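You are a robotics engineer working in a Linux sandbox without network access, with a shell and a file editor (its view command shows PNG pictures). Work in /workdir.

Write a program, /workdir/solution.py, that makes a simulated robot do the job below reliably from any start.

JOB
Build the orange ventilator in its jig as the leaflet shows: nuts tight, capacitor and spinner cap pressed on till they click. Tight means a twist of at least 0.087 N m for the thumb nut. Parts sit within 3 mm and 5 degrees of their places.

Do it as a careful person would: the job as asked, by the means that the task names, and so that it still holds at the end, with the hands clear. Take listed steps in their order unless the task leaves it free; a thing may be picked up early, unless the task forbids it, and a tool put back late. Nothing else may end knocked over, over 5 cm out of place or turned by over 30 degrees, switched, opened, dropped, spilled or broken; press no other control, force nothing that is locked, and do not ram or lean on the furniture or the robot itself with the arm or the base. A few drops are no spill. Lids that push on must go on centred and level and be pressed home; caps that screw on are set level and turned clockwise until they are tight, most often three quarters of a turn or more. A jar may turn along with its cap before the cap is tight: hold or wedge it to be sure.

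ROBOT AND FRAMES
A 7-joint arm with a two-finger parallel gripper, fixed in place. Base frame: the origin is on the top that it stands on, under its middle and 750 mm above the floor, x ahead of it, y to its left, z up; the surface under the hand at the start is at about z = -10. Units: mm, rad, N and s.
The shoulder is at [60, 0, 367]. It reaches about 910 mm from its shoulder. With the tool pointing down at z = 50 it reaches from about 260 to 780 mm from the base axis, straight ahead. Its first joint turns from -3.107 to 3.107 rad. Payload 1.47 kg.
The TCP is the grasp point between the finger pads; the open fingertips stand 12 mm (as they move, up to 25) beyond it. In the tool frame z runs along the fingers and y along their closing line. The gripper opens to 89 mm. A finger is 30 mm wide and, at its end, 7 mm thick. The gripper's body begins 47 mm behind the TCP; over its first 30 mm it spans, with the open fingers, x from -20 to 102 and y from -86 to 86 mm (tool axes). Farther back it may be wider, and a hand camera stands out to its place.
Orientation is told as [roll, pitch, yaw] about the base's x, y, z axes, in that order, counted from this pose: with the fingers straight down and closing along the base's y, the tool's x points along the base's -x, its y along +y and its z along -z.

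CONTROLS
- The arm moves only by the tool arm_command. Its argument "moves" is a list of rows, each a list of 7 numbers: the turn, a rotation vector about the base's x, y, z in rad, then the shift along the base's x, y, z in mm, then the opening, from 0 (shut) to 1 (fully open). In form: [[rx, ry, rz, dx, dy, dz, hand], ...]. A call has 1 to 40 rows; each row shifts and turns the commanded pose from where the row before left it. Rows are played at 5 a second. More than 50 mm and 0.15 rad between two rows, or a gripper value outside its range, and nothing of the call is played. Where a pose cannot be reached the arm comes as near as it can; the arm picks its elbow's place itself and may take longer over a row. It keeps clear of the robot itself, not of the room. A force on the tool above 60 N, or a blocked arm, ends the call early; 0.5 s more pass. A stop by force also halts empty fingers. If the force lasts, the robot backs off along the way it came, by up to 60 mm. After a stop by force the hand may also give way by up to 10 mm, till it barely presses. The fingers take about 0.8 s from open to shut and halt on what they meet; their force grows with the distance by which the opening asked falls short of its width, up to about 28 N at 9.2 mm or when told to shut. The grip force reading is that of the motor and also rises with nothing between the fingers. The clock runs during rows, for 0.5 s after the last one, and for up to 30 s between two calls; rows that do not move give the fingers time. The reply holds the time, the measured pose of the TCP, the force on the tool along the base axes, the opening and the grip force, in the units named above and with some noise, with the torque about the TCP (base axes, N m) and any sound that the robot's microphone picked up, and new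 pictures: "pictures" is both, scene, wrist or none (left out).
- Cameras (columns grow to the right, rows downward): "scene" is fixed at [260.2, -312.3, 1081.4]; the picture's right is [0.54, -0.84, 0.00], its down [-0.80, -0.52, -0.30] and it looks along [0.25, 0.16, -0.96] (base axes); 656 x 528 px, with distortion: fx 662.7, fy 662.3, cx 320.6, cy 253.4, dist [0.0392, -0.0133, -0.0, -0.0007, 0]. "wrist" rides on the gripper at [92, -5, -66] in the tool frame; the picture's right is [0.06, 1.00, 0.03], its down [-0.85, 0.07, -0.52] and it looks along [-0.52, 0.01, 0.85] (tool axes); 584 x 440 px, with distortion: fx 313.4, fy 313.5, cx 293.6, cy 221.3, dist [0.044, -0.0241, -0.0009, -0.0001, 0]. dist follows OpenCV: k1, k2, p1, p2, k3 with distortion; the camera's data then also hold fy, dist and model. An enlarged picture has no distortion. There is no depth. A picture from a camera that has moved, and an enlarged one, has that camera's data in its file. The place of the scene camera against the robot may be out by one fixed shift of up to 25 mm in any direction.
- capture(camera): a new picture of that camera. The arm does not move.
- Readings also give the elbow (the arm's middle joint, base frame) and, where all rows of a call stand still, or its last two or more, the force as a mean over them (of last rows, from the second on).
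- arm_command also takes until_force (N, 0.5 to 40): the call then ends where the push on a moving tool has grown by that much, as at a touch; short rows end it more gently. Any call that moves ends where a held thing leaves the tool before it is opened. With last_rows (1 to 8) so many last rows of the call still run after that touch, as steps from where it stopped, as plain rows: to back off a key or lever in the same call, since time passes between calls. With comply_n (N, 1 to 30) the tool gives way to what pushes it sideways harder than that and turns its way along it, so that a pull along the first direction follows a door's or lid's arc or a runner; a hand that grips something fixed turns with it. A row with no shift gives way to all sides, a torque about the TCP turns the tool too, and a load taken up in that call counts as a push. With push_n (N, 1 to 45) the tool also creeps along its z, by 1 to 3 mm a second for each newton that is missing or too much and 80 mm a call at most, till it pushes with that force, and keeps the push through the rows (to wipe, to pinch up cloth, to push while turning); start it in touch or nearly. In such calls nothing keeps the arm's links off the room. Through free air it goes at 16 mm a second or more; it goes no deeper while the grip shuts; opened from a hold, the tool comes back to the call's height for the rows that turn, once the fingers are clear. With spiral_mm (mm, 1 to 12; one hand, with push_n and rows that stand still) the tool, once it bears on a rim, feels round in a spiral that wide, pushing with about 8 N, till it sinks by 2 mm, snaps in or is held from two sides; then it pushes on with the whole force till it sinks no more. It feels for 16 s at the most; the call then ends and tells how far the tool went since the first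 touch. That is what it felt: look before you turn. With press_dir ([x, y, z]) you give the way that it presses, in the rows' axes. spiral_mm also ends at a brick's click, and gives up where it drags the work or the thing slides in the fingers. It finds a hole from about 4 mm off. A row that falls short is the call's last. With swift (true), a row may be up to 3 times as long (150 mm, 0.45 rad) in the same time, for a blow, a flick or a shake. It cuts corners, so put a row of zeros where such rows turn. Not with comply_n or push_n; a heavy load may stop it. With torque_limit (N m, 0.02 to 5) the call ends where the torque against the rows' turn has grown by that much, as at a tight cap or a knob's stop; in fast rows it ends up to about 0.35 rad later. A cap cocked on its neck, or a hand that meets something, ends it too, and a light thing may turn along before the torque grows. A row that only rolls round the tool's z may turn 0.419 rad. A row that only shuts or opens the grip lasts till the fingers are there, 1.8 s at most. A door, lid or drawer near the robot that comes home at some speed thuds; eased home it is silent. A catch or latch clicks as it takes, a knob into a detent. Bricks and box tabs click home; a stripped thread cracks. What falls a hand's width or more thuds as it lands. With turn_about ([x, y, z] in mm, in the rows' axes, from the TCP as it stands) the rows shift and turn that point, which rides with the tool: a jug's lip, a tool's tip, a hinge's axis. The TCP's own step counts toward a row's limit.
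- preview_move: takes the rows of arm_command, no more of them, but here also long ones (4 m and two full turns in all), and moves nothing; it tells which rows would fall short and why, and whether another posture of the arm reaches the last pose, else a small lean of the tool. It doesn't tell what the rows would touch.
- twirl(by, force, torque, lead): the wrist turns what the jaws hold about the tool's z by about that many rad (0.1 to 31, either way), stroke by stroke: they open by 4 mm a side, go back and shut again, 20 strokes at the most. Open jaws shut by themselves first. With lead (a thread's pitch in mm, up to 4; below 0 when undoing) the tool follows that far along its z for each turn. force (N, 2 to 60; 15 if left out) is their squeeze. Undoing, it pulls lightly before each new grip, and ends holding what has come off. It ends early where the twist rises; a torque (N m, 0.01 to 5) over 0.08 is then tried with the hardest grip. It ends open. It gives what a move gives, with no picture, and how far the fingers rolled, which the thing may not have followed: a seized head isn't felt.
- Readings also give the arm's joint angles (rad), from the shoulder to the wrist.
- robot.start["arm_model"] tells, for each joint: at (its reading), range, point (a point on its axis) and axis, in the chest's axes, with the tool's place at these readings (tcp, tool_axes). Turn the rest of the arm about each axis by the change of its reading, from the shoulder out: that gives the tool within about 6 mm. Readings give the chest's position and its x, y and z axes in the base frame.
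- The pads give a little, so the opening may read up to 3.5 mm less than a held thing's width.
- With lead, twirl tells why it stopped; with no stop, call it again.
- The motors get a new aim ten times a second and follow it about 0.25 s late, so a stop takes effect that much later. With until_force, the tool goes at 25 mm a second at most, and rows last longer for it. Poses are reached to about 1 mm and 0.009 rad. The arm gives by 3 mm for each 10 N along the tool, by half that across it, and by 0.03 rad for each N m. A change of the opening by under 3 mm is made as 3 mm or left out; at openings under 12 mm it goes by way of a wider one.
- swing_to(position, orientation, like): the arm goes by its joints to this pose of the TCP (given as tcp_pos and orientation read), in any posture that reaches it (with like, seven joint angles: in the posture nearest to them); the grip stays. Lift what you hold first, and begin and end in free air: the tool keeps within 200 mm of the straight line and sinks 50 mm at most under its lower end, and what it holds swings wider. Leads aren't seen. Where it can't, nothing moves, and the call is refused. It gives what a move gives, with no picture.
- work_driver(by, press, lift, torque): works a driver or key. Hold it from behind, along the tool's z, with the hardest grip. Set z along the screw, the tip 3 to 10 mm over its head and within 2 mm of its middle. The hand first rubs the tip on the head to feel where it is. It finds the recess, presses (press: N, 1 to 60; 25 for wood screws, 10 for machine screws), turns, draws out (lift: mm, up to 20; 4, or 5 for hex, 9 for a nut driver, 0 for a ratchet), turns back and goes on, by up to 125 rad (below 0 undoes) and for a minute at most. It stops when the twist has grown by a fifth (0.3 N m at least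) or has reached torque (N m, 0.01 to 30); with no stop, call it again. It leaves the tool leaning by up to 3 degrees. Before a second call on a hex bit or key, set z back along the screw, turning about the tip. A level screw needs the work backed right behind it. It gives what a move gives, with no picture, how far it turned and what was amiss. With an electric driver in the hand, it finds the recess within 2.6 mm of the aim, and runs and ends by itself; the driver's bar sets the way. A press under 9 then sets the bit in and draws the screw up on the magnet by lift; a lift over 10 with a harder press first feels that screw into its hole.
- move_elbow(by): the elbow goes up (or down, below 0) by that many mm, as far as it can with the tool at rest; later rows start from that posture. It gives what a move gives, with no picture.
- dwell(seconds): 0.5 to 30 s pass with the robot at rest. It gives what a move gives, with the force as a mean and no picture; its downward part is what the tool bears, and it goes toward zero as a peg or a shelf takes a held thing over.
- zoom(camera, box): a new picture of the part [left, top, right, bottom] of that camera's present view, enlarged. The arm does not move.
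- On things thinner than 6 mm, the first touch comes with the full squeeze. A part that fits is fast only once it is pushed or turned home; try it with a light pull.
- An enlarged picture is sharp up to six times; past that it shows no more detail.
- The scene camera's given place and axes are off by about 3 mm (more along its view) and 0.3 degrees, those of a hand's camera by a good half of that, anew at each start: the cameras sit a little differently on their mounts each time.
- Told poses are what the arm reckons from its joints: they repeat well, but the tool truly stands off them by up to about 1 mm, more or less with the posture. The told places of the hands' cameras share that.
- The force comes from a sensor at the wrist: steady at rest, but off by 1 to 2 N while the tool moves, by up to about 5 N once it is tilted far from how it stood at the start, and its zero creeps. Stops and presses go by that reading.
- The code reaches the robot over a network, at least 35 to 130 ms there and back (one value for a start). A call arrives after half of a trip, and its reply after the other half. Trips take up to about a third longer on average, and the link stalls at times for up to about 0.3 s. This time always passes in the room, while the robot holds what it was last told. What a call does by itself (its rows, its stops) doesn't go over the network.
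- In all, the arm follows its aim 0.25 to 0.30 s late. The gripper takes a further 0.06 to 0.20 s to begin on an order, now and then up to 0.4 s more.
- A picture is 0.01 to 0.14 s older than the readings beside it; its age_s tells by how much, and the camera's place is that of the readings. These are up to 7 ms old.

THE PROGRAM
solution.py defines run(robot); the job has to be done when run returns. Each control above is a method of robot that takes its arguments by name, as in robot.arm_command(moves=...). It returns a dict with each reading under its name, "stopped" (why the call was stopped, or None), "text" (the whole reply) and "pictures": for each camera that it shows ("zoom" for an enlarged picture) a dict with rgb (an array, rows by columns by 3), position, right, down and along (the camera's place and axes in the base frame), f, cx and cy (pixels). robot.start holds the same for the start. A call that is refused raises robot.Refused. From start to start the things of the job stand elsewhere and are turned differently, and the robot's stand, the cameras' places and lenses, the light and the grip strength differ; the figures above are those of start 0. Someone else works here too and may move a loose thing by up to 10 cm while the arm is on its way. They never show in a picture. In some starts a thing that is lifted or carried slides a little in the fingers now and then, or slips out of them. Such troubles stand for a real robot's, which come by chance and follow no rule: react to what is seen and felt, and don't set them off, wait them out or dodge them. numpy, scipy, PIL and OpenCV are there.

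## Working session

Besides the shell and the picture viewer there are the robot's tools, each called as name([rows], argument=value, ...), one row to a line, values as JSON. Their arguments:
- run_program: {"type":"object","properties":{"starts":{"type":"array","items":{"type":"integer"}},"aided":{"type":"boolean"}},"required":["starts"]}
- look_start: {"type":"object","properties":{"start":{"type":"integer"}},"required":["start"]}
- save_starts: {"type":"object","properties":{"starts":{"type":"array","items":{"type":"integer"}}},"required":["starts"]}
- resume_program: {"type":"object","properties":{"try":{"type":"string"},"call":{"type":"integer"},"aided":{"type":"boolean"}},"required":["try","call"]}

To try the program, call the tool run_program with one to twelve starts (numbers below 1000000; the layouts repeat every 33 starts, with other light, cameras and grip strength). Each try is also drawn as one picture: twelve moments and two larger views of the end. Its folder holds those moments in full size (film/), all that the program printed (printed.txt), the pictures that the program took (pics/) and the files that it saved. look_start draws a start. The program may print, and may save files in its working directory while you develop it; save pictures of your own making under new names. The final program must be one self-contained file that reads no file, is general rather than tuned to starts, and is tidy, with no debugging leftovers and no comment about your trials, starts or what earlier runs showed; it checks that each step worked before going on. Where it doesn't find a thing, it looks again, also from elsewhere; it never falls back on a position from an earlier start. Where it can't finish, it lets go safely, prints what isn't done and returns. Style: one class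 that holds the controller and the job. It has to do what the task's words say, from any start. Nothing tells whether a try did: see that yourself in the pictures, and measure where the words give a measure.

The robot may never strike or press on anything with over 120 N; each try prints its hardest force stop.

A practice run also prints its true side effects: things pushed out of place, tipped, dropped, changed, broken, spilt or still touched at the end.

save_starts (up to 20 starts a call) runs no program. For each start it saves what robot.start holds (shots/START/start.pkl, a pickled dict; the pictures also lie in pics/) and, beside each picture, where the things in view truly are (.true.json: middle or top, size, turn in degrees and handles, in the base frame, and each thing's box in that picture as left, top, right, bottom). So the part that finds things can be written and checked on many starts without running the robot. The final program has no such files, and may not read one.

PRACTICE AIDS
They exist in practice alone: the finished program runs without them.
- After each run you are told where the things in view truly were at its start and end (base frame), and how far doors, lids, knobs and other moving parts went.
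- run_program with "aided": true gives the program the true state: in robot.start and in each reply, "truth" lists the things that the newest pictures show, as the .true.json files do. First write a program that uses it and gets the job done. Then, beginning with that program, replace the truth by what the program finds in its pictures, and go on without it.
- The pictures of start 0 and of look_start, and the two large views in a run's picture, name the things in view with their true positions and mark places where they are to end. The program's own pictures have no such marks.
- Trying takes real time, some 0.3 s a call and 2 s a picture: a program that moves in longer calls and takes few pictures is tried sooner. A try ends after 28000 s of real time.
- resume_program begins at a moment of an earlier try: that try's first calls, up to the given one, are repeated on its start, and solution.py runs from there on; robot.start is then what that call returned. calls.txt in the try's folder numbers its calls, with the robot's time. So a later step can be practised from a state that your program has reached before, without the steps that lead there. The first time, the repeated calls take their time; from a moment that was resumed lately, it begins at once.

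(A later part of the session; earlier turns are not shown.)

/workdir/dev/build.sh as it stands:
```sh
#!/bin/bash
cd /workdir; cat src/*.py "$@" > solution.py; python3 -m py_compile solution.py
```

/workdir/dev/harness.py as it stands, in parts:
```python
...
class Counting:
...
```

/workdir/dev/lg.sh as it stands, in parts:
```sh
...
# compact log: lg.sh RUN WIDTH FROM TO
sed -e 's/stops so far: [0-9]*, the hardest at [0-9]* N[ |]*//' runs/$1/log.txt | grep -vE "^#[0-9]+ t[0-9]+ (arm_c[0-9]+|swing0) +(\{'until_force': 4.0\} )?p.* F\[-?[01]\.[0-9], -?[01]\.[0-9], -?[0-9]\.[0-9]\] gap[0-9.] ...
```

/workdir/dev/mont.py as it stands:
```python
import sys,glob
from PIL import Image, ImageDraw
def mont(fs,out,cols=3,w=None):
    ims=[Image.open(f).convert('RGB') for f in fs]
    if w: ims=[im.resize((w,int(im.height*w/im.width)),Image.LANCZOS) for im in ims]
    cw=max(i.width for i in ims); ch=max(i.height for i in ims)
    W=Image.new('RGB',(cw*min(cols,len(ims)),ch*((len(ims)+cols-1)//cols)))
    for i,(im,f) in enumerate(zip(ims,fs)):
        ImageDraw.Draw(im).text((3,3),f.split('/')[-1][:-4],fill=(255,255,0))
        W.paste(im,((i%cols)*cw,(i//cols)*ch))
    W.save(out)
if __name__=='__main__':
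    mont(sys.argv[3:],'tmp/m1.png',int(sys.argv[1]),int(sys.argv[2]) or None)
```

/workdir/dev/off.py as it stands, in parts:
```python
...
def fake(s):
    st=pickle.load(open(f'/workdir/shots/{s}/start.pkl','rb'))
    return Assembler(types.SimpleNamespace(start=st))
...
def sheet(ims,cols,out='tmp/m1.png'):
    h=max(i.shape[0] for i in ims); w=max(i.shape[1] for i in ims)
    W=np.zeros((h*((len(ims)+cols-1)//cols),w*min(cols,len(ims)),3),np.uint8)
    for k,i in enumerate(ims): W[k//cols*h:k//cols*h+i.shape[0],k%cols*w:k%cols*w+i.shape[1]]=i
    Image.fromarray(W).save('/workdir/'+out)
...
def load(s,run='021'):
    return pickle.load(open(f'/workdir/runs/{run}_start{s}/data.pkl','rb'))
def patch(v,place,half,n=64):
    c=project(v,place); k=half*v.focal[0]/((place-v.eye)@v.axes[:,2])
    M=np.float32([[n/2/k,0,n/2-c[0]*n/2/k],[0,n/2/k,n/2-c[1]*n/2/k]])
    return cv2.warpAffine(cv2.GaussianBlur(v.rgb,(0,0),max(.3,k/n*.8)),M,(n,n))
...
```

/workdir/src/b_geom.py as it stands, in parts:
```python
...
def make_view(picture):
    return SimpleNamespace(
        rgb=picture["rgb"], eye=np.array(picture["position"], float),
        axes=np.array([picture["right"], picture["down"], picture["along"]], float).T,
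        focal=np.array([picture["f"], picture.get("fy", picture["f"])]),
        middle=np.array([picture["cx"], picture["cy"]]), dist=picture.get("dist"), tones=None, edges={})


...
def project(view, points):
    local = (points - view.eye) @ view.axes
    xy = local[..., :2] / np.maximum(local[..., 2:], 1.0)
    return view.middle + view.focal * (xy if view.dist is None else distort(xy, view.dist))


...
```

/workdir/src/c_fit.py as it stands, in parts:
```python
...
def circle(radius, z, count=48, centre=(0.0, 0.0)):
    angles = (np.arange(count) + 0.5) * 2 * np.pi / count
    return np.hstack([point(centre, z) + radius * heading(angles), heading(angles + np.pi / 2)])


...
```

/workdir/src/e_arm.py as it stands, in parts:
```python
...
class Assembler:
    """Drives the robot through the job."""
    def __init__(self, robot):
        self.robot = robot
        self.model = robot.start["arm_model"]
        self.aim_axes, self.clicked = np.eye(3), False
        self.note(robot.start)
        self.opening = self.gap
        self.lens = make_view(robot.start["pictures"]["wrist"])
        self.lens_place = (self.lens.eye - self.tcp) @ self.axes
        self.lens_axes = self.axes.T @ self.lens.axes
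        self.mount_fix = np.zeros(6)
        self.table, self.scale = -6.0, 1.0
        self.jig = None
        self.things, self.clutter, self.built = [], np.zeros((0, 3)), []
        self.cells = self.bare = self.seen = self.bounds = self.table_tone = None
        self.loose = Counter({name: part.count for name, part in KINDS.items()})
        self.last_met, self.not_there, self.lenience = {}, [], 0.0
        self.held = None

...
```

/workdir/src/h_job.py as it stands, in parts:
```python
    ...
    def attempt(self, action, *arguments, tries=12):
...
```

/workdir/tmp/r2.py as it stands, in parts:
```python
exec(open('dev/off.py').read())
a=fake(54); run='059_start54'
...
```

run_program(starts=[62,64,87,89,66,67,68,69])

```text
start 62: the program ran to its end; ended at 132 s after 108 calls; force stops 0; side effects: none; picture: runs/062_start62/film.png
truly, at the start (base frame, mm): bronze bush middle [320.0, 448.0, 6.0], turned -170.0 degrees; bronze bush middle [-4.0, 307.0, 6.0], turned -81.0 degrees; wound stator middle [218.0, 86.0, 18.0], turned -163.0 degrees; motor rotor middle [175.0, 286.0, 62.0], turned -124.0 degrees; nylon spacer middle [314.0, 414.0, 5.0], turned 159.0 degrees; front shell middle [158.0, 384.0, 24.0], turned 175.0 degrees; black grommet middle [552.0, 273.0, 4.0], turned 62.0 degrees; black grommet middle [486.0, 142.0, 4.0], turned 86.0 degrees; black grommet middle [409.0, 391.0, 4.0], turned 98.0 degrees; fan impeller middle [518.0, 406.0, 10.0], turned 11.0 degrees; thumb nut middle [101.0, 268.0, 6.0], turned -83.0 degrees; thumb nut middle [677.0, 227.0, 6.0], turned -16.0 degrees; thumb nut middle [444.0, 18.0, 6.0], turned -155.0 degrees; thumb nut middle [364.0, 444.0, 6.0], turned 39.0 degrees; run capacitor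 middle [403.0, 142.0, 8.0], turned 52.0 degrees; spinner cap middle [314.0, 110.0, 11.0], turned 135.0 degrees
truly, at the end (base frame, mm): bronze bush middle [320.0, 448.0, 6.0], turned -170.0 degrees; bronze bush middle [-4.0, 307.0, 6.0], turned -81.0 degrees; wound stator middle [218.0, 86.0, 18.0], turned -163.0 degrees; motor rotor middle [175.0, 286.0, 62.0], turned -124.0 degrees; nylon spacer middle [314.0, 414.0, 5.0], turned 159.0 degrees; front shell middle [158.0, 384.0, 24.0], turned 175.0 degrees; black grommet middle [552.0, 273.0, 4.0], turned 62.0 degrees; black grommet middle [249.0, 367.0, 4.0], turned -131.0 degrees; black grommet middle [486.0, 142.0, 4.0], turned 86.0 degrees; black grommet middle [409.0, 391.0, 4.0], turned 98.0 degrees; fan impeller middle [518.0, 406.0, 10.0], turned 11.0 degrees; thumb nut middle [101.0, 268.0, 6.0], turned -83.0 degrees; thumb nut middle [677.0, 227.0, 6.0], turned -16.0 degrees; thumb nut middle [444.0, 18.0, 6.0], turned -155.0 degrees; thumb nut middle [364.0, 444.0, 6.0], turned 39.0 degrees; run capacitor middle [403.0, 142.0, 8.0], turned 52.0 degrees
Trying again: the arm did not get where it was sent.
Trying again: the arm did not get where it was sent.
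Trying again: the arm did not get where it was sent.
Trying again: the arm did not get where it was sent.
Trying again: the arm did not get where it was sent.
Trying again: the arm did not get where it was sent.
Trying again: the arm did not get where it was sent.
Trying again: the arm did not get where it was sent.
Trying again: the arm did not get where it was sent.
Trying again: the arm did not get where it was sent.
Trying again: the arm did not get where it was sent.
Stopped: the arm did not get where it was sent. Not done: capacitor, bush, stator, rotor, spacer, bush, front shell, grommet, grommet, grommet, grommet, nut, nut, nut, nut, impeller, cap.

start 64: the program ran to its end; ended at 1528 s after 593 calls; force stops 0; side effects: none; picture: runs/062_start64/film.png
truly, at the start (base frame, mm): bronze bush middle [570.0, -401.0, 3.0], turned -33.0 degrees; bronze bush middle [397.0, -340.0, 3.0], turned -28.0 degrees; wound stator middle [212.0, 52.0, 15.0], turned 58.0 degrees; motor rotor middle [240.0, -155.0, 58.0], turned 36.0 degrees; nylon spacer middle [453.0, -364.0, 2.0], turned 174.0 degrees; front shell middle [419.0, 72.0, 20.0], turned -53.0 degrees; black grommet middle [342.0, -54.0, 1.0], turned -127.0 degrees; black grommet middle [314.0, -137.0, 1.0], turned 10.0 degrees; black grommet middle [176.0, -81.0, 1.0], turned -86.0 degrees; black grommet middle [473.0, -300.0, 1.0], turned -168.0 degrees; fan impeller middle [588.0, -232.0, 7.0], turned 43.0 degrees; thumb nut middle [630.0, -335.0, 3.0], turned -94.0 degrees; thumb nut middle [333.0, -249.0, 3.0], turned 105.0 degrees; thumb nut middle [357.0, 141.0, 3.0], turned -27.0 degrees; thumb nut middle [572.0, -446.0, 3.0], turned 52.0 degrees; run capacitor middle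 [265.0, -50.0, 5.0], turned 131.0 degrees
truly, at the end (base frame, mm): motor rotor middle [436.0, -116.0, 82.0], turned 62.0 degrees; front shell middle [436.0, -116.0, 73.0], turned -139.0 degrees; black grommet middle [381.0, -112.0, 88.0], turned 142.0 degrees; fan impeller middle [437.0, -109.0, 123.0], turned 136.0 degrees; thumb nut middle [380.0, -111.0, 99.0], turned 145.0 degrees; thumb nut middle [439.0, -60.0, 99.0], turned -63.0 degrees; run capacitor middle [390.0, -155.0, 43.0], turned 131.0 degrees; spinner cap middle [436.0, -116.0, 146.0], turned 178.0 degrees; rear shell middle [428.0, -122.0, 56.0], turned -49.0 degrees; leaflet middle [659.0, 80.0, 136.0], turned -48.0 degrees
The ventilator is built.

start 87: the program ran to its end; ended at 810 s after 501 calls; force stops 0; side effects: none; picture: runs/062_start87/film.png
truly, at the start (base frame, mm): bronze bush middle [436.0, -220.0, 5.0], turned -20.0 degrees; bronze bush middle [565.0, 70.0, 5.0], turned -52.0 degrees; wound stator middle [374.0, 49.0, 16.0], turned -161.0 degrees; motor rotor middle [158.0, 190.0, 58.0], turned -15.0 degrees; nylon spacer middle [432.0, 220.0, 4.0], turned -135.0 degrees; front shell middle [478.0, 127.0, 22.0], turned -40.0 degrees; black grommet middle [297.0, -112.0, 3.0], turned -48.0 degrees; black grommet middle [453.0, -181.0, 3.0], turned -146.0 degrees; black grommet middle [589.0, -56.0, 3.0], turned -143.0 degrees; black grommet middle [444.0, -355.0, 3.0], turned 49.0 degrees; fan impeller middle [668.0, -120.0, 9.0], turned -56.0 degrees; thumb nut middle [543.0, -211.0, 4.0], turned -118.0 degrees; thumb nut middle [604.0, 20.0, 4.0], turned -10.0 degrees; thumb nut middle [745.0, -254.0, 4.0], turned -140.0 degrees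; thumb nut middle [478.0, -274.0, 4.0], turned 150.0 degrees; run capacitor middle [244.0, 212.0, 7.0], turned 17.0 degrees
truly, at the end (base frame, mm): bronze bush middle [436.0, -220.0, 5.0], turned -20.0 degrees; wound stator middle [475.0, -46.0, 45.0], turned -118.0 degrees; motor rotor middle [158.0, 190.0, 58.0], turned -15.0 degrees; nylon spacer middle [432.0, 220.0, 4.0], turned -135.0 degrees; front shell middle [478.0, 127.0, 22.0], turned -40.0 degrees; black grommet middle [297.0, -112.0, 3.0], turned -48.0 degrees; black grommet middle [453.0, -181.0, 3.0], turned -146.0 degrees; black grommet middle [589.0, -56.0, 3.0], turned -143.0 degrees; black grommet middle [444.0, -355.0, 3.0], turned 49.0 degrees; fan impeller middle [668.0, -120.0, 9.0], turned -56.0 degrees; thumb nut middle [543.0, -211.0, 4.0], turned -118.0 degrees; thumb nut middle [604.0, 20.0, 4.0], turned -10.0 degrees; thumb nut middle [745.0, -254.0, 4.0], turned -140.0 degrees; thumb nut middle [478.0, -274.0, 4.0], turned 150.0 degrees; run capacitor middle [432.0, -85.0, 43.0], turned 133.0 degrees; spinner cap middle [366.0, -92.0, 9.0], turned 99.0 degrees
Trying again: the capacitor is not where it was.
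Trying again: the capacitor slipped out of the fingers.
Trying again: the capacitor slipped out of the fingers.
Trying again: the capacitor slipped out of the fingers.
Trying again: the fingers did not get down to the rotor.
Trying again: the fingers did not get down to the rotor.
Trying again: the fingers did not get down to the rotor.
Trying again: the fingers did not get down to the rotor.
Trying again: the fingers did not get down to the rotor.
Trying again: the fingers did not get down to the rotor.
Trying again: the fingers did not get down to the rotor.
Trying again: the fingers did not get down to the rotor.
Trying again: the fingers did not get down to the rotor.
Trying again: the fingers did not get down to the rotor.
Trying again: the fingers did not get down to the rotor.
Stopped: the fingers did not get down to the rotor. Not done: rotor, spacer, bush, front shell, grommet, grommet, grommet, grommet, nut, nut, nut, nut, impeller, cap.

start 89: the program ran to its end; ended at 1833 s after 647 calls; force stops 0; side effects: none; picture: runs/062_start89/film.png
truly, at the start (base frame, mm): bronze bush middle [684.0, 478.0, -2.0], turned -52.0 degrees; bronze bush middle [606.0, 371.0, -2.0], turned 175.0 degrees; wound stator middle [296.0, 91.0, 10.0], turned -141.0 degrees; motor rotor middle [244.0, -9.0, 54.0], turned -43.0 degrees; nylon spacer middle [724.0, 254.0, -3.0], turned 165.0 degrees; front shell middle [224.0, 276.0, 16.0], turned 62.0 degrees; black grommet middle [639.0, 550.0, -4.0], turned -158.0 degrees; black grommet middle [552.0, 330.0, -4.0], turned -127.0 degrees; black grommet middle [630.0, 244.0, -4.0], turned -69.0 degrees; black grommet middle [558.0, 394.0, -4.0], turned -163.0 degrees; fan impeller middle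 [508.0, 544.0, 2.0], turned 61.0 degrees; thumb nut middle [504.0, 116.0, -2.0], turned -97.0 degrees; thumb nut middle [589.0, 228.0, -2.0], turned 155.0 degrees; thumb nut middle [505.0, 186.0, -2.0], turned -126.0 degrees; thumb nut middle [350.0, 41.0, -2.0], turned 51.0 degrees; run capacitor middle [597.0, 278.0, 0.0], turned 13.0 degrees
truly, at the end (base frame, mm): wound stator middle [425.0, 320.0, 40.0], turned 161.0 degrees; motor rotor middle [426.0, 320.0, 77.0], turned -9.0 degrees; front shell middle [426.0, 319.0, 68.0], turned 49.0 degrees; black grommet middle [482.0, 323.0, 83.0], turned -49.0 degrees; fan impeller middle [433.0, 321.0, 119.0], turned 69.0 degrees; thumb nut middle [482.0, 323.0, 95.0], turned 169.0 degrees; thumb nut middle [430.0, 264.0, 95.0], turned 2.0 degrees; run capacitor middle [472.0, 280.0, 38.0], turned -131.0 degrees; spinner cap middle [426.0, 320.0, 142.0], turned -5.0 degrees; rear shell middle [434.0, 313.0, 52.0], turned 49.0 degrees; leaflet middle [183.0, 494.0, 123.0], turned 50.0 degrees; ring choke middle [689.0, 562.0, -2.0], turned 20.0 degrees
Trying again: the cap slipped out of the fingers.
The ventilator is built.

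start 66: the program ran to its end; ended at 1670 s after 640 calls; force stops 0; side effects: none; picture: runs/062_start66/film.png
truly, at the start (base frame, mm): bronze bush middle [294.0, 6.0, -3.0], turned 50.0 degrees; bronze bush middle [681.0, -26.0, -3.0], turned 5.0 degrees; wound stator middle [475.0, 120.0, 8.0], turned 86.0 degrees; motor rotor middle [261.0, -202.0, 50.0], turned -95.0 degrees; nylon spacer middle [652.0, -394.0, -4.0], turned 11.0 degrees; front shell middle [354.0, 224.0, 13.0], turned -21.0 degrees; black grommet middle [579.0, -163.0, -5.0], turned -67.0 degrees; black grommet middle [545.0, -299.0, -5.0], turned -1.0 degrees; black grommet middle [354.0, 6.0, -5.0], turned 175.0 degrees; black grommet middle [722.0, -329.0, -5.0], turned -127.0 degrees; fan impeller middle [719.0, -179.0, 1.0], turned 163.0 degrees; thumb nut middle [532.0, -201.0, -4.0], turned 122.0 degrees; thumb nut middle [426.0, 39.0, -4.0], turned 177.0 degrees; thumb nut middle [644.0, -461.0, -4.0], turned -41.0 degrees; thumb nut middle [388.0, -72.0, -4.0], turned 114.0 degrees; run capacitor middle [396.0, -21.0, -1.0], turned -69.0 degrees
truly, at the end (base frame, mm): wound stator middle [515.0, -91.0, 37.0], turned 136.0 degrees; motor rotor middle [516.0, -91.0, 73.0], turned -60.0 degrees; front shell middle [516.0, -91.0, 64.0], turned -130.0 degrees; black grommet middle [511.0, -37.0, 79.0], turned -62.0 degrees; black grommet middle [520.0, -144.0, 79.0], turned 78.0 degrees; black grommet middle [463.0, -96.0, 79.0], turned -150.0 degrees; black grommet middle [569.0, -86.0, 79.0], turned -16.0 degrees; fan impeller middle [517.0, -85.0, 113.0], turned 141.0 degrees; thumb nut middle [462.0, -96.0, 90.0], turned -38.0 degrees;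 thumb nut middle [511.0, -38.0, 90.0], turned -49.0 degrees; thumb nut middle [521.0, -144.0, 90.0], turned 168.0 degrees; thumb nut middle [569.0, -86.0, 90.0], turned -2.0 degrees; run capacitor middle [478.0, -136.0, 35.0], turned 140.0 degrees; spinner cap middle [516.0, -91.0, 135.0], turned 83.0 degrees; rear shell middle [509.0, -99.0, 48.0], turned -40.0 degrees; leaflet middle [701.0, 137.0, 118.0], turned -39.0 degrees
Trying again: the fingers did not close on the nut.
The ventilator is built.

start 67: the program ran to its end; ended at 1872 s after 732 calls; force stops 0; side effects: none; picture: runs/062_start67/film.png
truly, at the start (base frame, mm): bronze bush middle [377.0, -307.0, 4.0], turned -104.0 degrees; bronze bush middle [239.0, -119.0, 4.0], turned -159.0 degrees; wound stator middle [432.0, 72.0, 15.0], turned -42.0 degrees; motor rotor middle [350.0, 0.0, 57.0], turned -50.0 degrees; nylon spacer middle [343.0, -196.0, 3.0], turned 148.0 degrees; front shell middle [260.0, -280.0, 20.0], turned -44.0 degrees; black grommet middle [308.0, -147.0, 2.0], turned 61.0 degrees; black grommet middle [531.0, -146.0, 2.0], turned 43.0 degrees; black grommet middle [555.0, -102.0, 2.0], turned 76.0 degrees; black grommet middle [440.0, -263.0, 2.0], turned -124.0 degrees; fan impeller middle [610.0, -256.0, 7.0], turned 40.0 degrees; thumb nut middle [247.0, 177.0, 3.0], turned 58.0 degrees; thumb nut middle [447.0, -387.0, 3.0], turned 69.0 degrees; thumb nut middle [547.0, -20.0, 3.0], turned 59.0 degrees; thumb nut middle [489.0, -332.0, 3.0], turned 138.0 degrees; run capacitor middle [366.0, 161.0, 6.0], turned -156.0 degrees
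truly, at the end (base frame, mm): wound stator middle [453.0, -102.0, 44.0], turned -9.0 degrees; motor rotor middle [453.0, -102.0, 80.0], turned -61.0 degrees; front shell middle [453.0, -102.0, 71.0], turned -41.0 degrees; black grommet middle [506.0, -99.0, 86.0], turned 90.0 degrees; black grommet middle [399.0, -105.0, 86.0], turned 116.0 degrees; black grommet middle [456.0, -156.0, 86.0], turned -49.0 degrees; fan impeller middle [454.0, -96.0, 121.0], turned 140.0 degrees; thumb nut middle [399.0, -105.0, 97.0], turned 99.0 degrees; thumb nut middle [449.0, -48.0, 97.0], turned 157.0 degrees; thumb nut middle [506.0, -99.0, 97.0], turned -86.0 degrees; run capacitor middle [413.0, -146.0, 42.0], turned -42.0 degrees; spinner cap middle [453.0, -102.0, 143.0], turned -179.0 degrees; rear shell middle [446.0, -109.0, 55.0], turned -42.0 degrees; leaflet middle [666.0, 109.0, 127.0], turned -42.0 degrees; ring choke middle [698.0, -342.0, 4.0], turned -72.0 degrees
Trying again: the grommet slipped out of the fingers.
Trying again: the grommet slipped out of the fingers.
The ventilator is built.

start 68: the program ran to its end; ended at 1654 s after 619 calls; force stops 0; side effects: none; picture: runs/062_start68/film.png
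truly, at the start (base frame, mm): bronze bush middle [419.0, 142.0, 2.0], turned 30.0 degrees; bronze bush middle [473.0, -285.0, 2.0], turned -134.0 degrees; wound stator middle [351.0, 33.0, 13.0], turned -66.0 degrees; motor rotor middle [241.0, -191.0, 55.0], turned 177.0 degrees; nylon spacer middle [624.0, 3.0, 1.0], turned -154.0 degrees; front shell middle [477.0, 55.0, 19.0], turned -37.0 degrees; black grommet middle [571.0, -283.0, 0.0], turned -66.0 degrees; black grommet middle [526.0, 0.0, 0.0], turned -2.0 degrees; black grommet middle [313.0, -170.0, 0.0], turned 86.0 degrees; black grommet middle [398.0, -127.0, 0.0], turned 65.0 degrees; fan impeller middle [648.0, -179.0, 6.0], turned 41.0 degrees; thumb nut middle [422.0, -335.0, 1.0], turned 1.0 degrees; thumb nut middle [526.0, -283.0, 1.0], turned -122.0 degrees; thumb nut middle [728.0, -311.0, 1.0], turned -117.0 degrees; thumb nut middle [349.0, -190.0, 1.0], turned 13.0 degrees; run capacitor middle [467.0, -426.0, 4.0], turned 176.0 degrees
truly, at the end (base frame, mm): wound stator middle [494.0, -94.0, 42.0], turned -52.0 degrees; motor rotor middle [494.0, -94.0, 78.0], turned -154.0 degrees; front shell middle [494.0, -93.0, 69.0], turned -46.0 degrees; black grommet middle [547.0, -94.0, 84.0], turned -37.0 degrees; black grommet middle [492.0, -146.0, 84.0], turned -93.0 degrees; black grommet middle [494.0, -40.0, 84.0], turned 158.0 degrees; black grommet middle [440.0, -92.0, 84.0], turned 63.0 degrees; fan impeller middle [495.0, -87.0, 118.0], turned 134.0 degrees; thumb nut middle [547.0, -94.0, 95.0], turned 88.0 degrees; thumb nut middle [494.0, -40.0, 95.0], turned 127.0 degrees; thumb nut middle [440.0, -92.0, 95.0], turned -147.0 degrees; run capacitor middle [451.0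, -134.0, 40.0], turned -46.0 degrees; spinner cap middle [494.0, -94.0, 140.0], turned 94.0 degrees; rear shell middle [486.0, -100.0, 53.0], turned -46.0 degrees; leaflet middle [704.0, 111.0, 124.0], turned -46.0 degrees; ring choke middle [732.0, -363.0, 2.0], turned -64.0 degrees
The ventilator is built.

start 69: the program ran to its end; ended at 1529 s after 538 calls; force stops 0; side effects: none; picture: runs/062_start69/film.png
truly, at the start (base frame, mm): bronze bush middle [428.0, -226.0, 3.0], turned -41.0 degrees; bronze bush middle [594.0, -240.0, 3.0], turned 41.0 degrees; wound stator middle [261.0, 201.0, 14.0], turned 70.0 degrees; motor rotor middle [359.0, -5.0, 56.0], turned 95.0 degrees; nylon spacer middle [571.0, -341.0, 2.0], turned -157.0 degrees; front shell middle [475.0, 61.0, 20.0], turned 42.0 degrees; black grommet middle [277.0, -147.0, 1.0], turned 93.0 degrees; black grommet middle [643.0, -243.0, 1.0], turned -59.0 degrees; black grommet middle [632.0, -325.0, 1.0], turned 20.0 degrees; black grommet middle [519.0, -240.0, 1.0], turned 29.0 degrees; fan impeller middle [732.0, -184.0, 7.0], turned -49.0 degrees; thumb nut middle [432.0, -307.0, 3.0], turned 157.0 degrees; thumb nut middle [380.0, -162.0, 3.0], turned -173.0 degrees; thumb nut middle [224.0, -32.0, 3.0], turned 177.0 degrees; thumb nut middle [546.0, -417.0, 3.0], turned -92.0 degrees; run capacitor middle [335.0, -214.0, 5.0], turned -6.0 degrees
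truly, at the end (base frame, mm): wound stator middle [526.0, -104.0, 43.0], turned 73.0 degrees; motor rotor middle [526.0, -104.0, 79.0], turned 84.0 degrees; front shell middle [526.0, -105.0, 70.0], turned -41.0 degrees; black grommet middle [472.0, -108.0, 85.0], turned 82.0 degrees; black grommet middle [578.0, -100.0, 85.0], turned -130.0 degrees; black grommet middle [529.0, -158.0, 85.0], turned 48.0 degrees; fan impeller middle [520.0, -107.0, 119.0], turned -99.0 degrees; thumb nut middle [521.0, -51.0, 96.0], turned 69.0 degrees; thumb nut middle [472.0, -108.0, 96.0], turned 48.0 degrees; thumb nut middle [578.0, -100.0, 96.0], turned 52.0 degrees; run capacitor middle [487.0, -148.0, 41.0], turned 139.0 degrees; spinner cap middle [526.0, -104.0, 141.0], turned 145.0 degrees; rear shell middle [518.0, -112.0, 54.0], turned -41.0 degrees; leaflet middle [763.0, 81.0, 132.0], turned -40.0 degrees; ring choke middle [796.0, -345.0, 4.0], turned 17.0 degrees
The ventilator is built.
```

```bash
cd /workdir && cat > dev/t5.py <<'E'
@guarded
def run(robot):
    a = Assembler(Counting(robot))
    for f in (a.find_jig, a.survey, a.feel_table): a.attempt(f, tries=3)
    a.attempt(a.fetch, 'rotor', tries=3)
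E
sed -i "s/q3={r\['joint angles'\]\[2\]:.1f}\", /q3={r['joint angles'][2]:.1f}\", *([r['joint angles']] if 'short' in r['text'] or 'reach' in r['text'] else []), /" dev/harness.py; dev/build.sh dev/harness.py dev/t5.py
```

```text
(no output)
```

run_program(starts=[62,87], aided=true)

```text
start 62: the program ran to its end; ended at 96 s after 72 calls; force stops 0; side effects: none; picture: runs/063_start62/film.png
truly, at the start (base frame, mm): bronze bush middle [320.0, 448.0, 6.0], turned -170.0 degrees; bronze bush middle [-4.0, 307.0, 6.0], turned -81.0 degrees; wound stator middle [218.0, 86.0, 18.0], turned -163.0 degrees; motor rotor middle [175.0, 286.0, 62.0], turned -124.0 degrees; nylon spacer middle [314.0, 414.0, 5.0], turned 159.0 degrees; front shell middle [158.0, 384.0, 24.0], turned 175.0 degrees; black grommet middle [552.0, 273.0, 4.0], turned 62.0 degrees; black grommet middle [486.0, 142.0, 4.0], turned 86.0 degrees; black grommet middle [409.0, 391.0, 4.0], turned 98.0 degrees; fan impeller middle [518.0, 406.0, 10.0], turned 11.0 degrees; thumb nut middle [101.0, 268.0, 6.0], turned -83.0 degrees; thumb nut middle [677.0, 227.0, 6.0], turned -16.0 degrees; thumb nut middle [444.0, 18.0, 6.0], turned -155.0 degrees; thumb nut middle [364.0, 444.0, 6.0], turned 39.0 degrees; run capacitor middle [403.0, 142.0, 8.0], turned 52.0 degrees; spinner cap middle [314.0, 110.0, 11.0], turned 135.0 degrees
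truly, at the end (base frame, mm): bronze bush middle [320.0, 448.0, 6.0], turned -170.0 degrees; bronze bush middle [-4.0, 307.0, 6.0], turned -81.0 degrees; wound stator middle [218.0, 86.0, 18.0], turned -163.0 degrees; motor rotor middle [175.0, 286.0, 62.0], turned -124.0 degrees; nylon spacer middle [314.0, 414.0, 5.0], turned 159.0 degrees; front shell middle [158.0, 384.0, 24.0], turned 175.0 degrees; black grommet middle [552.0, 273.0, 4.0], turned 62.0 degrees; black grommet middle [486.0, 142.0, 4.0], turned 86.0 degrees; black grommet middle [409.0, 391.0, 4.0], turned 98.0 degrees; fan impeller middle [518.0, 406.0, 10.0], turned 11.0 degrees; thumb nut middle [101.0, 268.0, 6.0], turned -83.0 degrees; thumb nut middle [677.0, 227.0, 6.0], turned -16.0 degrees; thumb nut middle [444.0, 18.0, 6.0], turned -155.0 degrees; thumb nut middle [364.0, 444.0, 6.0], turned 39.0 degrees; run capacitor middle [403.0, 142.0, 8.0], turned 52.0 degrees; spinner cap middle [314.0, 110.0, 11.0], turned 135.0 degrees
Trying again: the arm did not get where it was sent.
Trying again: the arm did not get where it was sent.
s)
  File "solution.py", line 1919, in g
    r = f(self, *a, **k)
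  File "solution.py", line 1414, in feel_table
    self.travel(place + 14 * UP, axes)
    ~~~~~~~~~~~^^^^^^^^^^^^^^^^^^^^^^^
  File "solution.py", line 1120, in travel
    self.follow([way[index] for index in leg], step)
    ~~~~~~~~~~~^^^^^^^^^^^^^^^^^^^^^^^^^^^^^^^^^^^^^
  File "solution.py", line 1079, in follow
    raise Trouble("the arm did not get where it was sent")
<run_path>.Trouble: the arm did not get where it was sent

start 87: the program ran to its end; ended at 180 s after 115 calls; force stops 0; side effects: none; picture: runs/063_start87/film.png
truly, at the start (base frame, mm): bronze bush middle [436.0, -220.0, 5.0], turned -20.0 degrees; bronze bush middle [565.0, 70.0, 5.0], turned -52.0 degrees; wound stator middle [374.0, 49.0, 16.0], turned -161.0 degrees; motor rotor middle [158.0, 190.0, 58.0], turned -15.0 degrees; nylon spacer middle [432.0, 220.0, 4.0], turned -135.0 degrees; front shell middle [478.0, 127.0, 22.0], turned -40.0 degrees; black grommet middle [297.0, -112.0, 3.0], turned -48.0 degrees; black grommet middle [453.0, -181.0, 3.0], turned -146.0 degrees; black grommet middle [589.0, -56.0, 3.0], turned -143.0 degrees; black grommet middle [444.0, -355.0, 3.0], turned 49.0 degrees; fan impeller middle [668.0, -120.0, 9.0], turned -56.0 degrees; thumb nut middle [543.0, -211.0, 4.0], turned -118.0 degrees; thumb nut middle [604.0, 20.0, 4.0], turned -10.0 degrees; thumb nut middle [745.0, -254.0, 4.0], turned -140.0 degrees; thumb nut middle [478.0, -274.0, 4.0], turned 150.0 degrees; run capacitor middle [244.0, 212.0, 7.0], turned 17.0 degrees
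truly, at the end (base frame, mm): bronze bush middle [436.0, -220.0, 5.0], turned -20.0 degrees; bronze bush middle [565.0, 70.0, 5.0], turned -52.0 degrees; wound stator middle [374.0, 49.0, 16.0], turned -161.0 degrees; motor rotor middle [158.0, 190.0, 58.0], turned -15.0 degrees; nylon spacer middle [432.0, 220.0, 4.0], turned -135.0 degrees; front shell middle [478.0, 127.0, 22.0], turned -40.0 degrees; black grommet middle [297.0, -112.0, 3.0], turned -48.0 degrees; black grommet middle [453.0, -181.0, 3.0], turned -146.0 degrees; black grommet middle [589.0, -56.0, 3.0], turned -143.0 degrees; black grommet middle [444.0, -355.0, 3.0], turned 49.0 degrees; fan impeller middle [668.0, -120.0, 9.0], turned -56.0 degrees; thumb nut middle [543.0, -211.0, 4.0], turned -118.0 degrees; thumb nut middle [604.0, 20.0, 4.0], turned -10.0 degrees; thumb nut middle [745.0, -254.0, 4.0], turned -140.0 degrees; thumb nut middle [478.0, -274.0, 4.0], turned 150.0 degrees; run capacitor middle [244.0, 212.0, 7.0], turned 17.0 degrees
Trying again: the fingers did not get down to the rotor.
Trying again: the fingers did not get down to the rotor.
py", line 1976, in run
    a.attempt(a.fetch, 'rotor', tries=3)
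    ~~~~~~~~~^^^^^^^^^^^^^^^^^^^^^^^^^^^
  File "solution.py", line 1818, in attempt
    return action(*arguments)
  File "solution.py", line 1610, in fetch
    way = self.take(self.likeliest(name))
  File "solution.py", line 1919, in g
    r = f(self, *a, **k)
  File "solution.py", line 1505, in take
    raise Trouble(f"the fingers did not get down to the {thing.name}")
<run_path>.Trouble: the fingers did not get down to the rotor
```

```bash
cd /workdir && for s in 62 87; do echo "-- $s"; grep -vE "^  id |^  File|^    |Traceback" runs/063_start$s/log.txt | tail -$([ $s = 62 ] && echo 16 || echo 42) | sed -e 's/stops so far: [0-9]*, the hardest at [0-9]* N[ |]*//' -e 's/  */ /g' -e 's/, /,/g' -e 's/ F\[[^]]*\]//' -e 's/ gf[-0-9.]*//' -e "s/{'until_force': /{uf/" | cut -c1-330; done
```

```text
-- 62
#58 t78 move_0 {'by': 150} p[-18.4,237.0,370.6] e[0.1,-0.1,0.0] r[0,1,1] gap88.8 q3=-0.4 [2.66,-0.904,-0.426,2.546,-0.473,1.539,2.073] out of reach,approached as far as the arm can: row 1
#59 t79 arm_c4 {uf8.0} p[-18.4,237.0,370.6] e[-0.1,0.2,0.1] r[-122,373,-6] gap88.8 q3=-0.4 [2.66,-0.904,-0.426,2.546,-0.473,1.539,2.073] out of reach,approached as far as the arm can: row 1 (row 1: the arm would meet the robot's body; short by 0.0 mm and 0.122 rad)
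 things front shell(156,385) stator(217,86) impeller(512,411) None(77,354) rotor(173,286) cap(313,110) capacitor(402,142,p-90) None(675,320) bush(319,448) bush(-6,307) nut(675,227) nut(363,444) nut(443,18) spacer(313,414) nut(99,268) grommet(248,367) grommet(407,391) grommet(485,142) grommet(550,273) None(717,444) None(819,221) 
#65 t87 arm_c18 p[-107.1,335.4,165.3] e[26.7,-30.1,0.5] r[2,0,-468] gap20.0 q3=-1.0 [3.0,-0.012,-0.969,2.587,-0.024,0.562,0.162] out of reach,approached as far as the arm can: row 14 (row 14: the arm would meet the robot's body; short by 6.0 mm and 0.07 rad)
 !! TROUBLE the arm did not get where it was sent
#66 t88 arm_c4 p[-107.1,335.1,195.5] e[0.0,-0.3,0.2] r[0,-1,8] gap20.0 q3=-0.9 
#67 t90 swing0 p[-107.4,335.5,195.4] e[-0.3,0.4,-0.1] r[0,1,2] gap20.0 q3=-0.1 
#68 t92 arm_c4 p[-111.7,339.9,175.2] e[22.1,-25.6,10.4] r[3,2,-391] gap20.0 q3=-0.8 [2.862,-0.028,-0.827,2.562,-0.038,0.595,0.101] out of reach,approached as far as the arm can: row 1 (row 1: the arm would meet the robot's body; short by 11.0 mm and 0.035 rad)
 !! TROUBLE the arm did not get where it was sent
#69 t93 arm_c4 p[-111.0,340.2,205.3] e[0.7,0.3,0.1] r[2,1,0] gap20.0 q3=-0.8 
#70 swing_to REFUSED it found no way there; nothing moved
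#71 t94 move_0 {'by': 150} p[-111.0,340.2,205.1] e[0.0,0.0,-0.2] r[0,0,0] gap20.0 q3=-0.8 [2.82,-0.136,-0.791,2.536,-0.15,0.703,0.185] out of reach,approached as far as the arm can: row 1
#72 t96 arm_c5 p[-114.6,343.8,183.4] e[19.2,-21.7,18.6] r[2,3,-336] gap20.0 q3=-0.8 [2.841,-0.04,-0.805,2.539,-0.047,0.625,0.054] out of reach,approached as far as the arm can: row 1 (row 1: the arm would meet the robot's body; short by 11.0 mm and 0.017 rad)
 !! TROUBLE the arm did not get where it was sent
<run_path>.Trouble: the arm did not get where it was sent

-- 87
 table -2.36 scale 1.003 fix [-1.02 -1.12 -1.9 -0. -0. 0.01]
#69 t104 arm_c3 p[320.6,-250.2,156.9] e[-0.2,-0.3,-0.2] r[1,4,0] gap88.5 q3=-0.3 
#70 t108 arm_c14 p[297.7,-85.9,157.2] e[0.3,0.4,0.1] r[0,0,2] gap88.5 q3=-0.3 
#71 t112 arm_c14 p[271.4,137.6,201.3] e[-0.1,-0.4,0.4] r[2,0,5] gap88.5 q3=-0.1 
#72 t115 arm_c13 p[195.7,213.3,253.3] e[-0.0,0.3,-0.2] r[1,0,-1] gap88.5 q3=-0.2 
#73 t116 arm_c2 {uf8.0} p[196.1,212.9,253.5] e[0.4,-0.1,-0.0] r[1,0,-1] gap88.5 q3=-0.2 
#78 preview every row is in reach
#79 t125 arm_c18 p[167.1,190.4,184.4] e[0.2,-0.0,0.0] r[7,-3,-2] gap49.6 q3=-0.4 
#80 t126 swing0 p[167.2,190.6,184.4] e[0.1,0.2,0.0] r[-3,3,-2] gap49.6 q3=-0.1 
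#81 t128 arm_c2 {uf8.0} p[167.3,190.6,184.5] e[0.4,0.2,0.1] r[-3,3,-1] gap49.6 q3=-0.1 
 f14 measure rotor m0.79 at [156.75 189.3 -2.36] moved [-2.28 -1.15 0. ] turn [0. 0. 4.9] s1.002 true-est [1.3 0.7 0.9] tilt 0 foot -2.0
#83 t130 arm_c5 {uf4.0} p[163.9,189.3,154.4] e[-0.7,-0.7,0.0] r[-2,0,-2] gap21.6 q3=-0.1 
#84 t132 arm_c15 {uf3.0} p[164.9,189.9,113.7] e[0.3,-0.1,28.8] r[-2,0,-2] gap21.6 q3=0.0 [0.667,0.14,0.049,2.676,0.468,0.976,-2.902] out of reach,approached as far as the arm can: row 10 (row 10: the arm would meet the robot's body; short by 4.0 mm and 0.0 rad)
 !! TROUBLE the fingers did not get down to the rotor
#85 t134 arm_c4 p[164.7,190.1,143.3] e[-0.2,0.2,-0.4] r[-3,-2,-3] gap21.6 q3=0.0 
#86 t135 arm_c1 p[164.5,190.0,161.1] e[-0.2,-0.1,0.3] r[-2,-4,-4] gap88.8 q3=0.0 
#87 t139 arm_c17 p[193.8,212.7,253.8] e[0.4,0.8,0.3] r[-3,-2,1] gap88.8 q3=-0.1 
#88 t140 arm_c2 {uf8.0} p[193.5,210.9,253.4] e[0.1,-1.0,-0.1] r[-2,-3,3] gap88.8 q3=-0.1 
#92 preview every row is in reach
#93 t148 arm_c17 p[164.8,190.5,183.8] e[0.2,0.5,-0.1] r[2,-2,-5] gap49.6 q3=-0.3 
#94 t150 swing0 p[164.6,190.2,184.1] e[-0.2,-0.3,0.3] r[0,-4,-4] gap49.6 q3=-0.1 
#95 t150 arm_c2 {uf8.0} p[164.7,190.2,184.2] e[0.1,0.2,0.3] r[2,-4,-5] gap49.6 q3=-0.1 
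 f15 measure rotor m0.84 at [156.79 189.14 -2.36] moved [ 0.05 -0.16 0. ] turn [0. 0. 0.8] s1.003 true-est [1.2 0.9 0.9] tilt 0 foot -2.0
#97 t153 arm_c5 {uf4.0} p[164.8,189.6,153.6] e[0.1,-0.3,-0.3] r[0,-2,-2] gap21.6 q3=-0.1 
#98 t155 arm_c15 {uf3.0} p[164.7,190.0,114.3] e[0.0,0.1,29.4] r[0,-2,-1] gap21.6 q3=-0.1 [0.782,0.14,-0.058,2.674,0.476,0.984,-2.92] out of reach,approached as far as the arm can: row 10 (row 10: the arm would meet the robot's body; short by 5.0 mm and 0.0 rad)
 !! TROUBLE the fingers did not get down to the rotor
#99 t157 arm_c5 p[164.8,189.7,143.5] e[0.1,-0.3,-0.8] r[0,-4,-1] gap21.6 q3=-0.1 
#100 t158 arm_c1 p[165.0,190.1,161.5] e[0.2,0.4,0.7] r[2,1,-2] gap88.8 q3=-0.1 
#101 t162 arm_c17 p[193.7,212.0,253.3] e[0.2,0.3,-0.2] r[-3,2,1] gap88.8 q3=-0.1 
#102 t163 arm_c2 {uf8.0} p[193.3,212.0,253.2] e[-0.2,0.3,-0.3] r[-1,0,1] gap88.8 q3=-0.1 
#107 preview no clear posture reaches the last pose from here; it does with the tool turned by [-0.384,-0.314,0.157] rad about the base axes)
#108 preview no clear posture reaches the last pose from here; it does with the tool turned by [-0.192,0.035,0.175] rad about the base axes)
#109 preview every row is in reach
#110 t173 arm_c17 p[165.1,189.6,183.7] e[0.4,-0.3,-0.2] r[2,-2,-4] gap50.1 q3=-0.3 
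#111 t174 swing0 p[165.2,189.4,183.8] e[0.1,-0.2,0.1] r[2,-2,-4] gap50.1 q3=0.0 
#112 t175 arm_c2 {uf8.0} p[165.2,189.4,183.8] e[0.5,-0.5,-0.1] r[2,-2,-4] gap50.1 q3=0.0 
 f16 measure rotor m0.80 at [156.63 189.17 -2.36] moved [-0.17 0.03 0. ] turn [ 0. 0. -5.4] s1.002 true-est [1.4 0.8 0.9] tilt 0 foot -2.0
#114 t177 arm_c4 {uf4.0} p[164.5,189.6,154.5] e[-0.0,0.4,0.6] r[2,0,2] gap22.1 q3=-0.0 
#115 t180 arm_c15 {uf3.0} p[164.2,189.5,113.3] e[-0.3,0.3,28.4] r[2,0,2] gap22.1 q3=0.0 [0.684,0.126,0.009,2.7,0.52,0.962,-2.899] out of reach,approached as far as the arm can: row 10 (row 10: the arm would meet the robot's body; short by 5.0 mm and 0.0 rad)
 !! TROUBLE the fingers did not get down to the rotor
<run_path>.Trouble: the fingers did not get down to the rotor
```

```bash
cd /workdir && ls runs/063_start62/film | tr '\n' ' '; grep -E "^#(4[0-9]|5[0-9]) " runs/063_start62/log.txt | sed -e 's/stops so far: [0-9]*, the hardest at [0-9]* N[ |]*//' -e 's/  */ /g' -e 's/, /,/g' -e 's/ F\[[^]]*\]//' -e 's/ gf[-0-9.]*//' -e "s/{'until_force': /{uf/" | cut -c1-250; python3 dev/mont.py 3 520 $(ls runs/063_start62/film/*.png | tail -5 | head -3)
```

```text
00_0s.png 01_11s.png 02_19s.png 03_31s.png 04_36s.png 05_49s.png 06_54s.png 07_65s.png 08_71s.png 09_82s.png 10_88s.png 11_96s.png #45 t62 arm_c8 p[653.7,242.3,371.1] e[0.4,0.1,0.6] r[0,2,0] gap88.8 q3=-0.1 
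#46 t63 arm_c2 {uf8.0} p[652.8,242.2,370.9] e[-0.5,0.0,0.4] r[0,1,0] gap88.8 q3=-0.1 
#54 t70 arm_c9 p[485.6,240.5,370.4] e[0.6,-0.4,-0.4] r[3,1,0] gap88.8 q3=-0.2 
#55 t74 arm_c9 p[108.2,245.7,370.8] e[-0.7,1.1,0.2] r[5,0,1] gap88.8 q3=0.3 
#56 t77 arm_c8 p[-18.5,237.1,370.6] e[-0.2,0.3,0.1] r[-121,373,-7] gap88.8 q3=-0.4 [2.66,-0.902,-0.424,2.546,-0.473,1.539,2.073] out of reach,approached as far as the arm can: row 5 (row 5: the arm would meet the robot's body; short by 0.0 mm and 0.0
#57 swing_to REFUSED it found no way there; nothing moved
#58 t78 move_0 {'by': 150} p[-18.4,237.0,370.6] e[0.1,-0.1,0.0] r[0,1,1] gap88.8 q3=-0.4 [2.66,-0.904,-0.426,2.546,-0.473,1.539,2.073] out of reach,approached as far as the arm can: row 1
#59 t79 arm_c4 {uf8.0} p[-18.4,237.0,370.6] e[-0.1,0.2,0.1] r[-122,373,-6] gap88.8 q3=-0.4 [2.66,-0.904,-0.426,2.546,-0.473,1.539,2.073] out of reach,approached as far as the arm can: row 1 (row 1: the arm would meet the robot's body; short by 0.0 mm
```

View /workdir/tmp/m1.png

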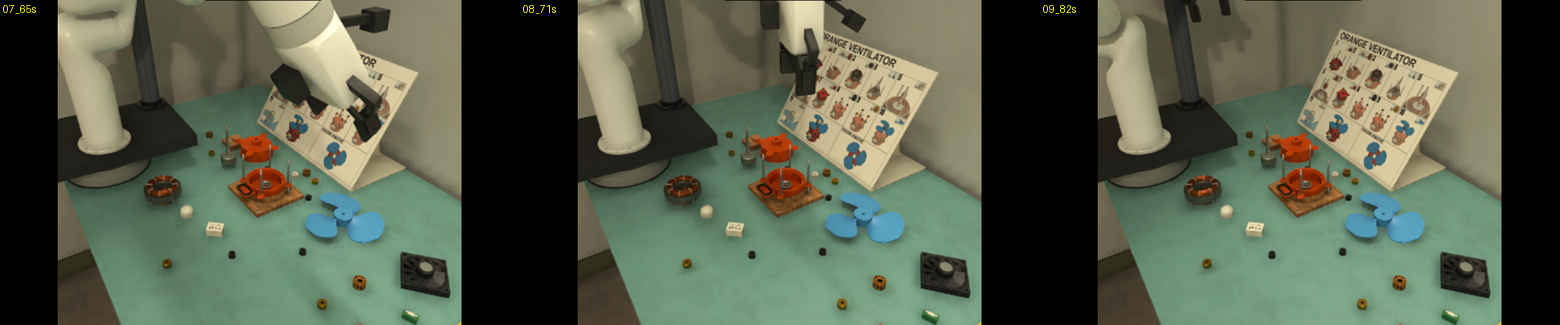

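```bash
cd /workdir && cat > tmp/r6.py <<'E'
exec(open('dev/off.py').read())
ims=[]
for s in (0,5,12,21,23,29,27,8):
    st=pickle.load(open(f'shots/{s}/start.pkl','rb')); v=make_view(st['pictures']['scene']); im=v.rgb.copy()
    for x in range(-150,151,50):
        for y in range(-150,251,50):
            u=project(v,np.array([x,y,100.])); cv2.circle(im,(int(u[0]),int(u[1])),2 if (x,y)!=(0,0) else 4,(255,255,0) if x else (255,0,0),-1)
    v.rgb=im; ims.append(patch(v,np.array([-20,60,100.]),260,380)); print(s,v.eye)
sheet(ims,4)
E
python3 tmp/r6.py
```

```text
0 [ 260.2 -312.3 1081.4]
5 [ 456.  -956.2  698.5]
12 [ 569.  -792.2  797.2]Traceback (most recent call last):
  File "/workdir/tmp/r6.py", line 4, in <module>
    st=pickle.load(open(f'shots/{s}/start.pkl','rb')); v=make_view(st['pictures']['scene']); im=v.rgb.copy()
                   ~~~~^^^^^^^^^^^^^^^^^^^^^^^^^^^^^
FileNotFoundError: [Errno 2] No such file or directory: 'shots/21/start.pkl'
```

View /workdir/tmp/m1.png

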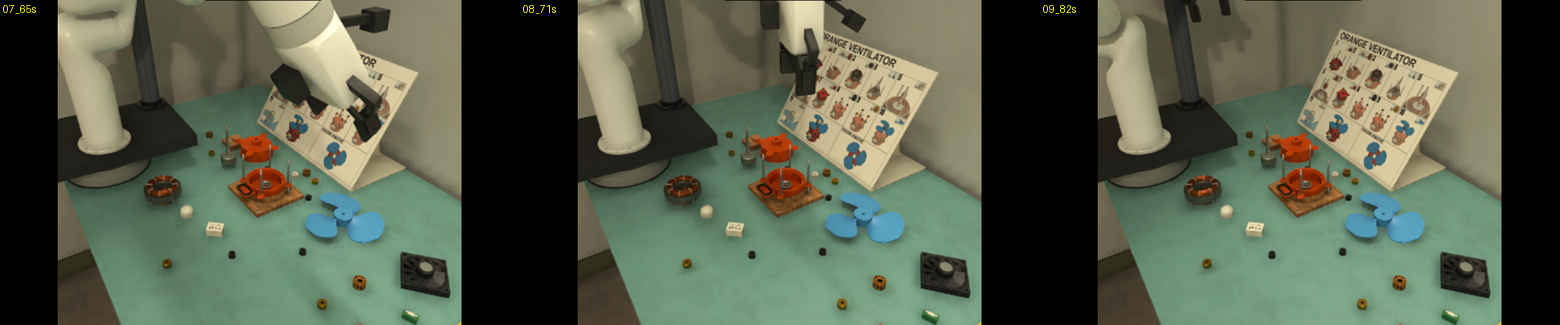

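```bash
cd /workdir && sed -i 's/(0,5,12,21,23,29,27,8)/(5,12,54,29)/' tmp/r6.py && python3 tmp/r6.py
```

```text
5 [ 456.  -956.2  698.5]
12 [ 569.  -792.2  797.2]
54 [ 527.4 -801.3  761.7]Traceback (most recent call last):
  File "/workdir/tmp/r6.py", line 4, in <module>
    st=pickle.load(open(f'shots/{s}/start.pkl','rb')); v=make_view(st['pictures']['scene']); im=v.rgb.copy()
                   ~~~~^^^^^^^^^^^^^^^^^^^^^^^^^^^^^
FileNotFoundError: [Errno 2] No such file or directory: 'shots/29/start.pkl'
```

View /workdir/tmp/m1.png

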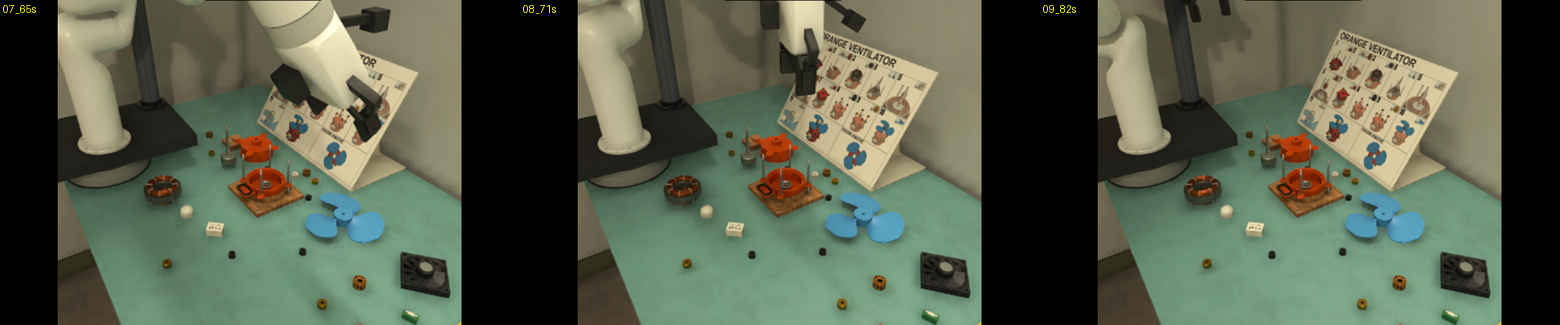

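```bash
cd /workdir && ls shots | tr '\n' ' '; sed -i 's/(5,12,54,29)/(0,5,12,54)/' tmp/r6.py && python3 tmp/r6.py && cp tmp/m1.png tmp/m2.png
```

```text
0 1 10 11 12 13 14 15 16 17 18 19 2 22 3 38 4 43 49 5 51 54 55 6 7 8 88 9 0 [ 260.2 -312.3 1081.4]
5 [ 456.  -956.2  698.5]
12 [ 569.  -792.2  797.2]
54 [ 527.4 -801.3  761.7]
```

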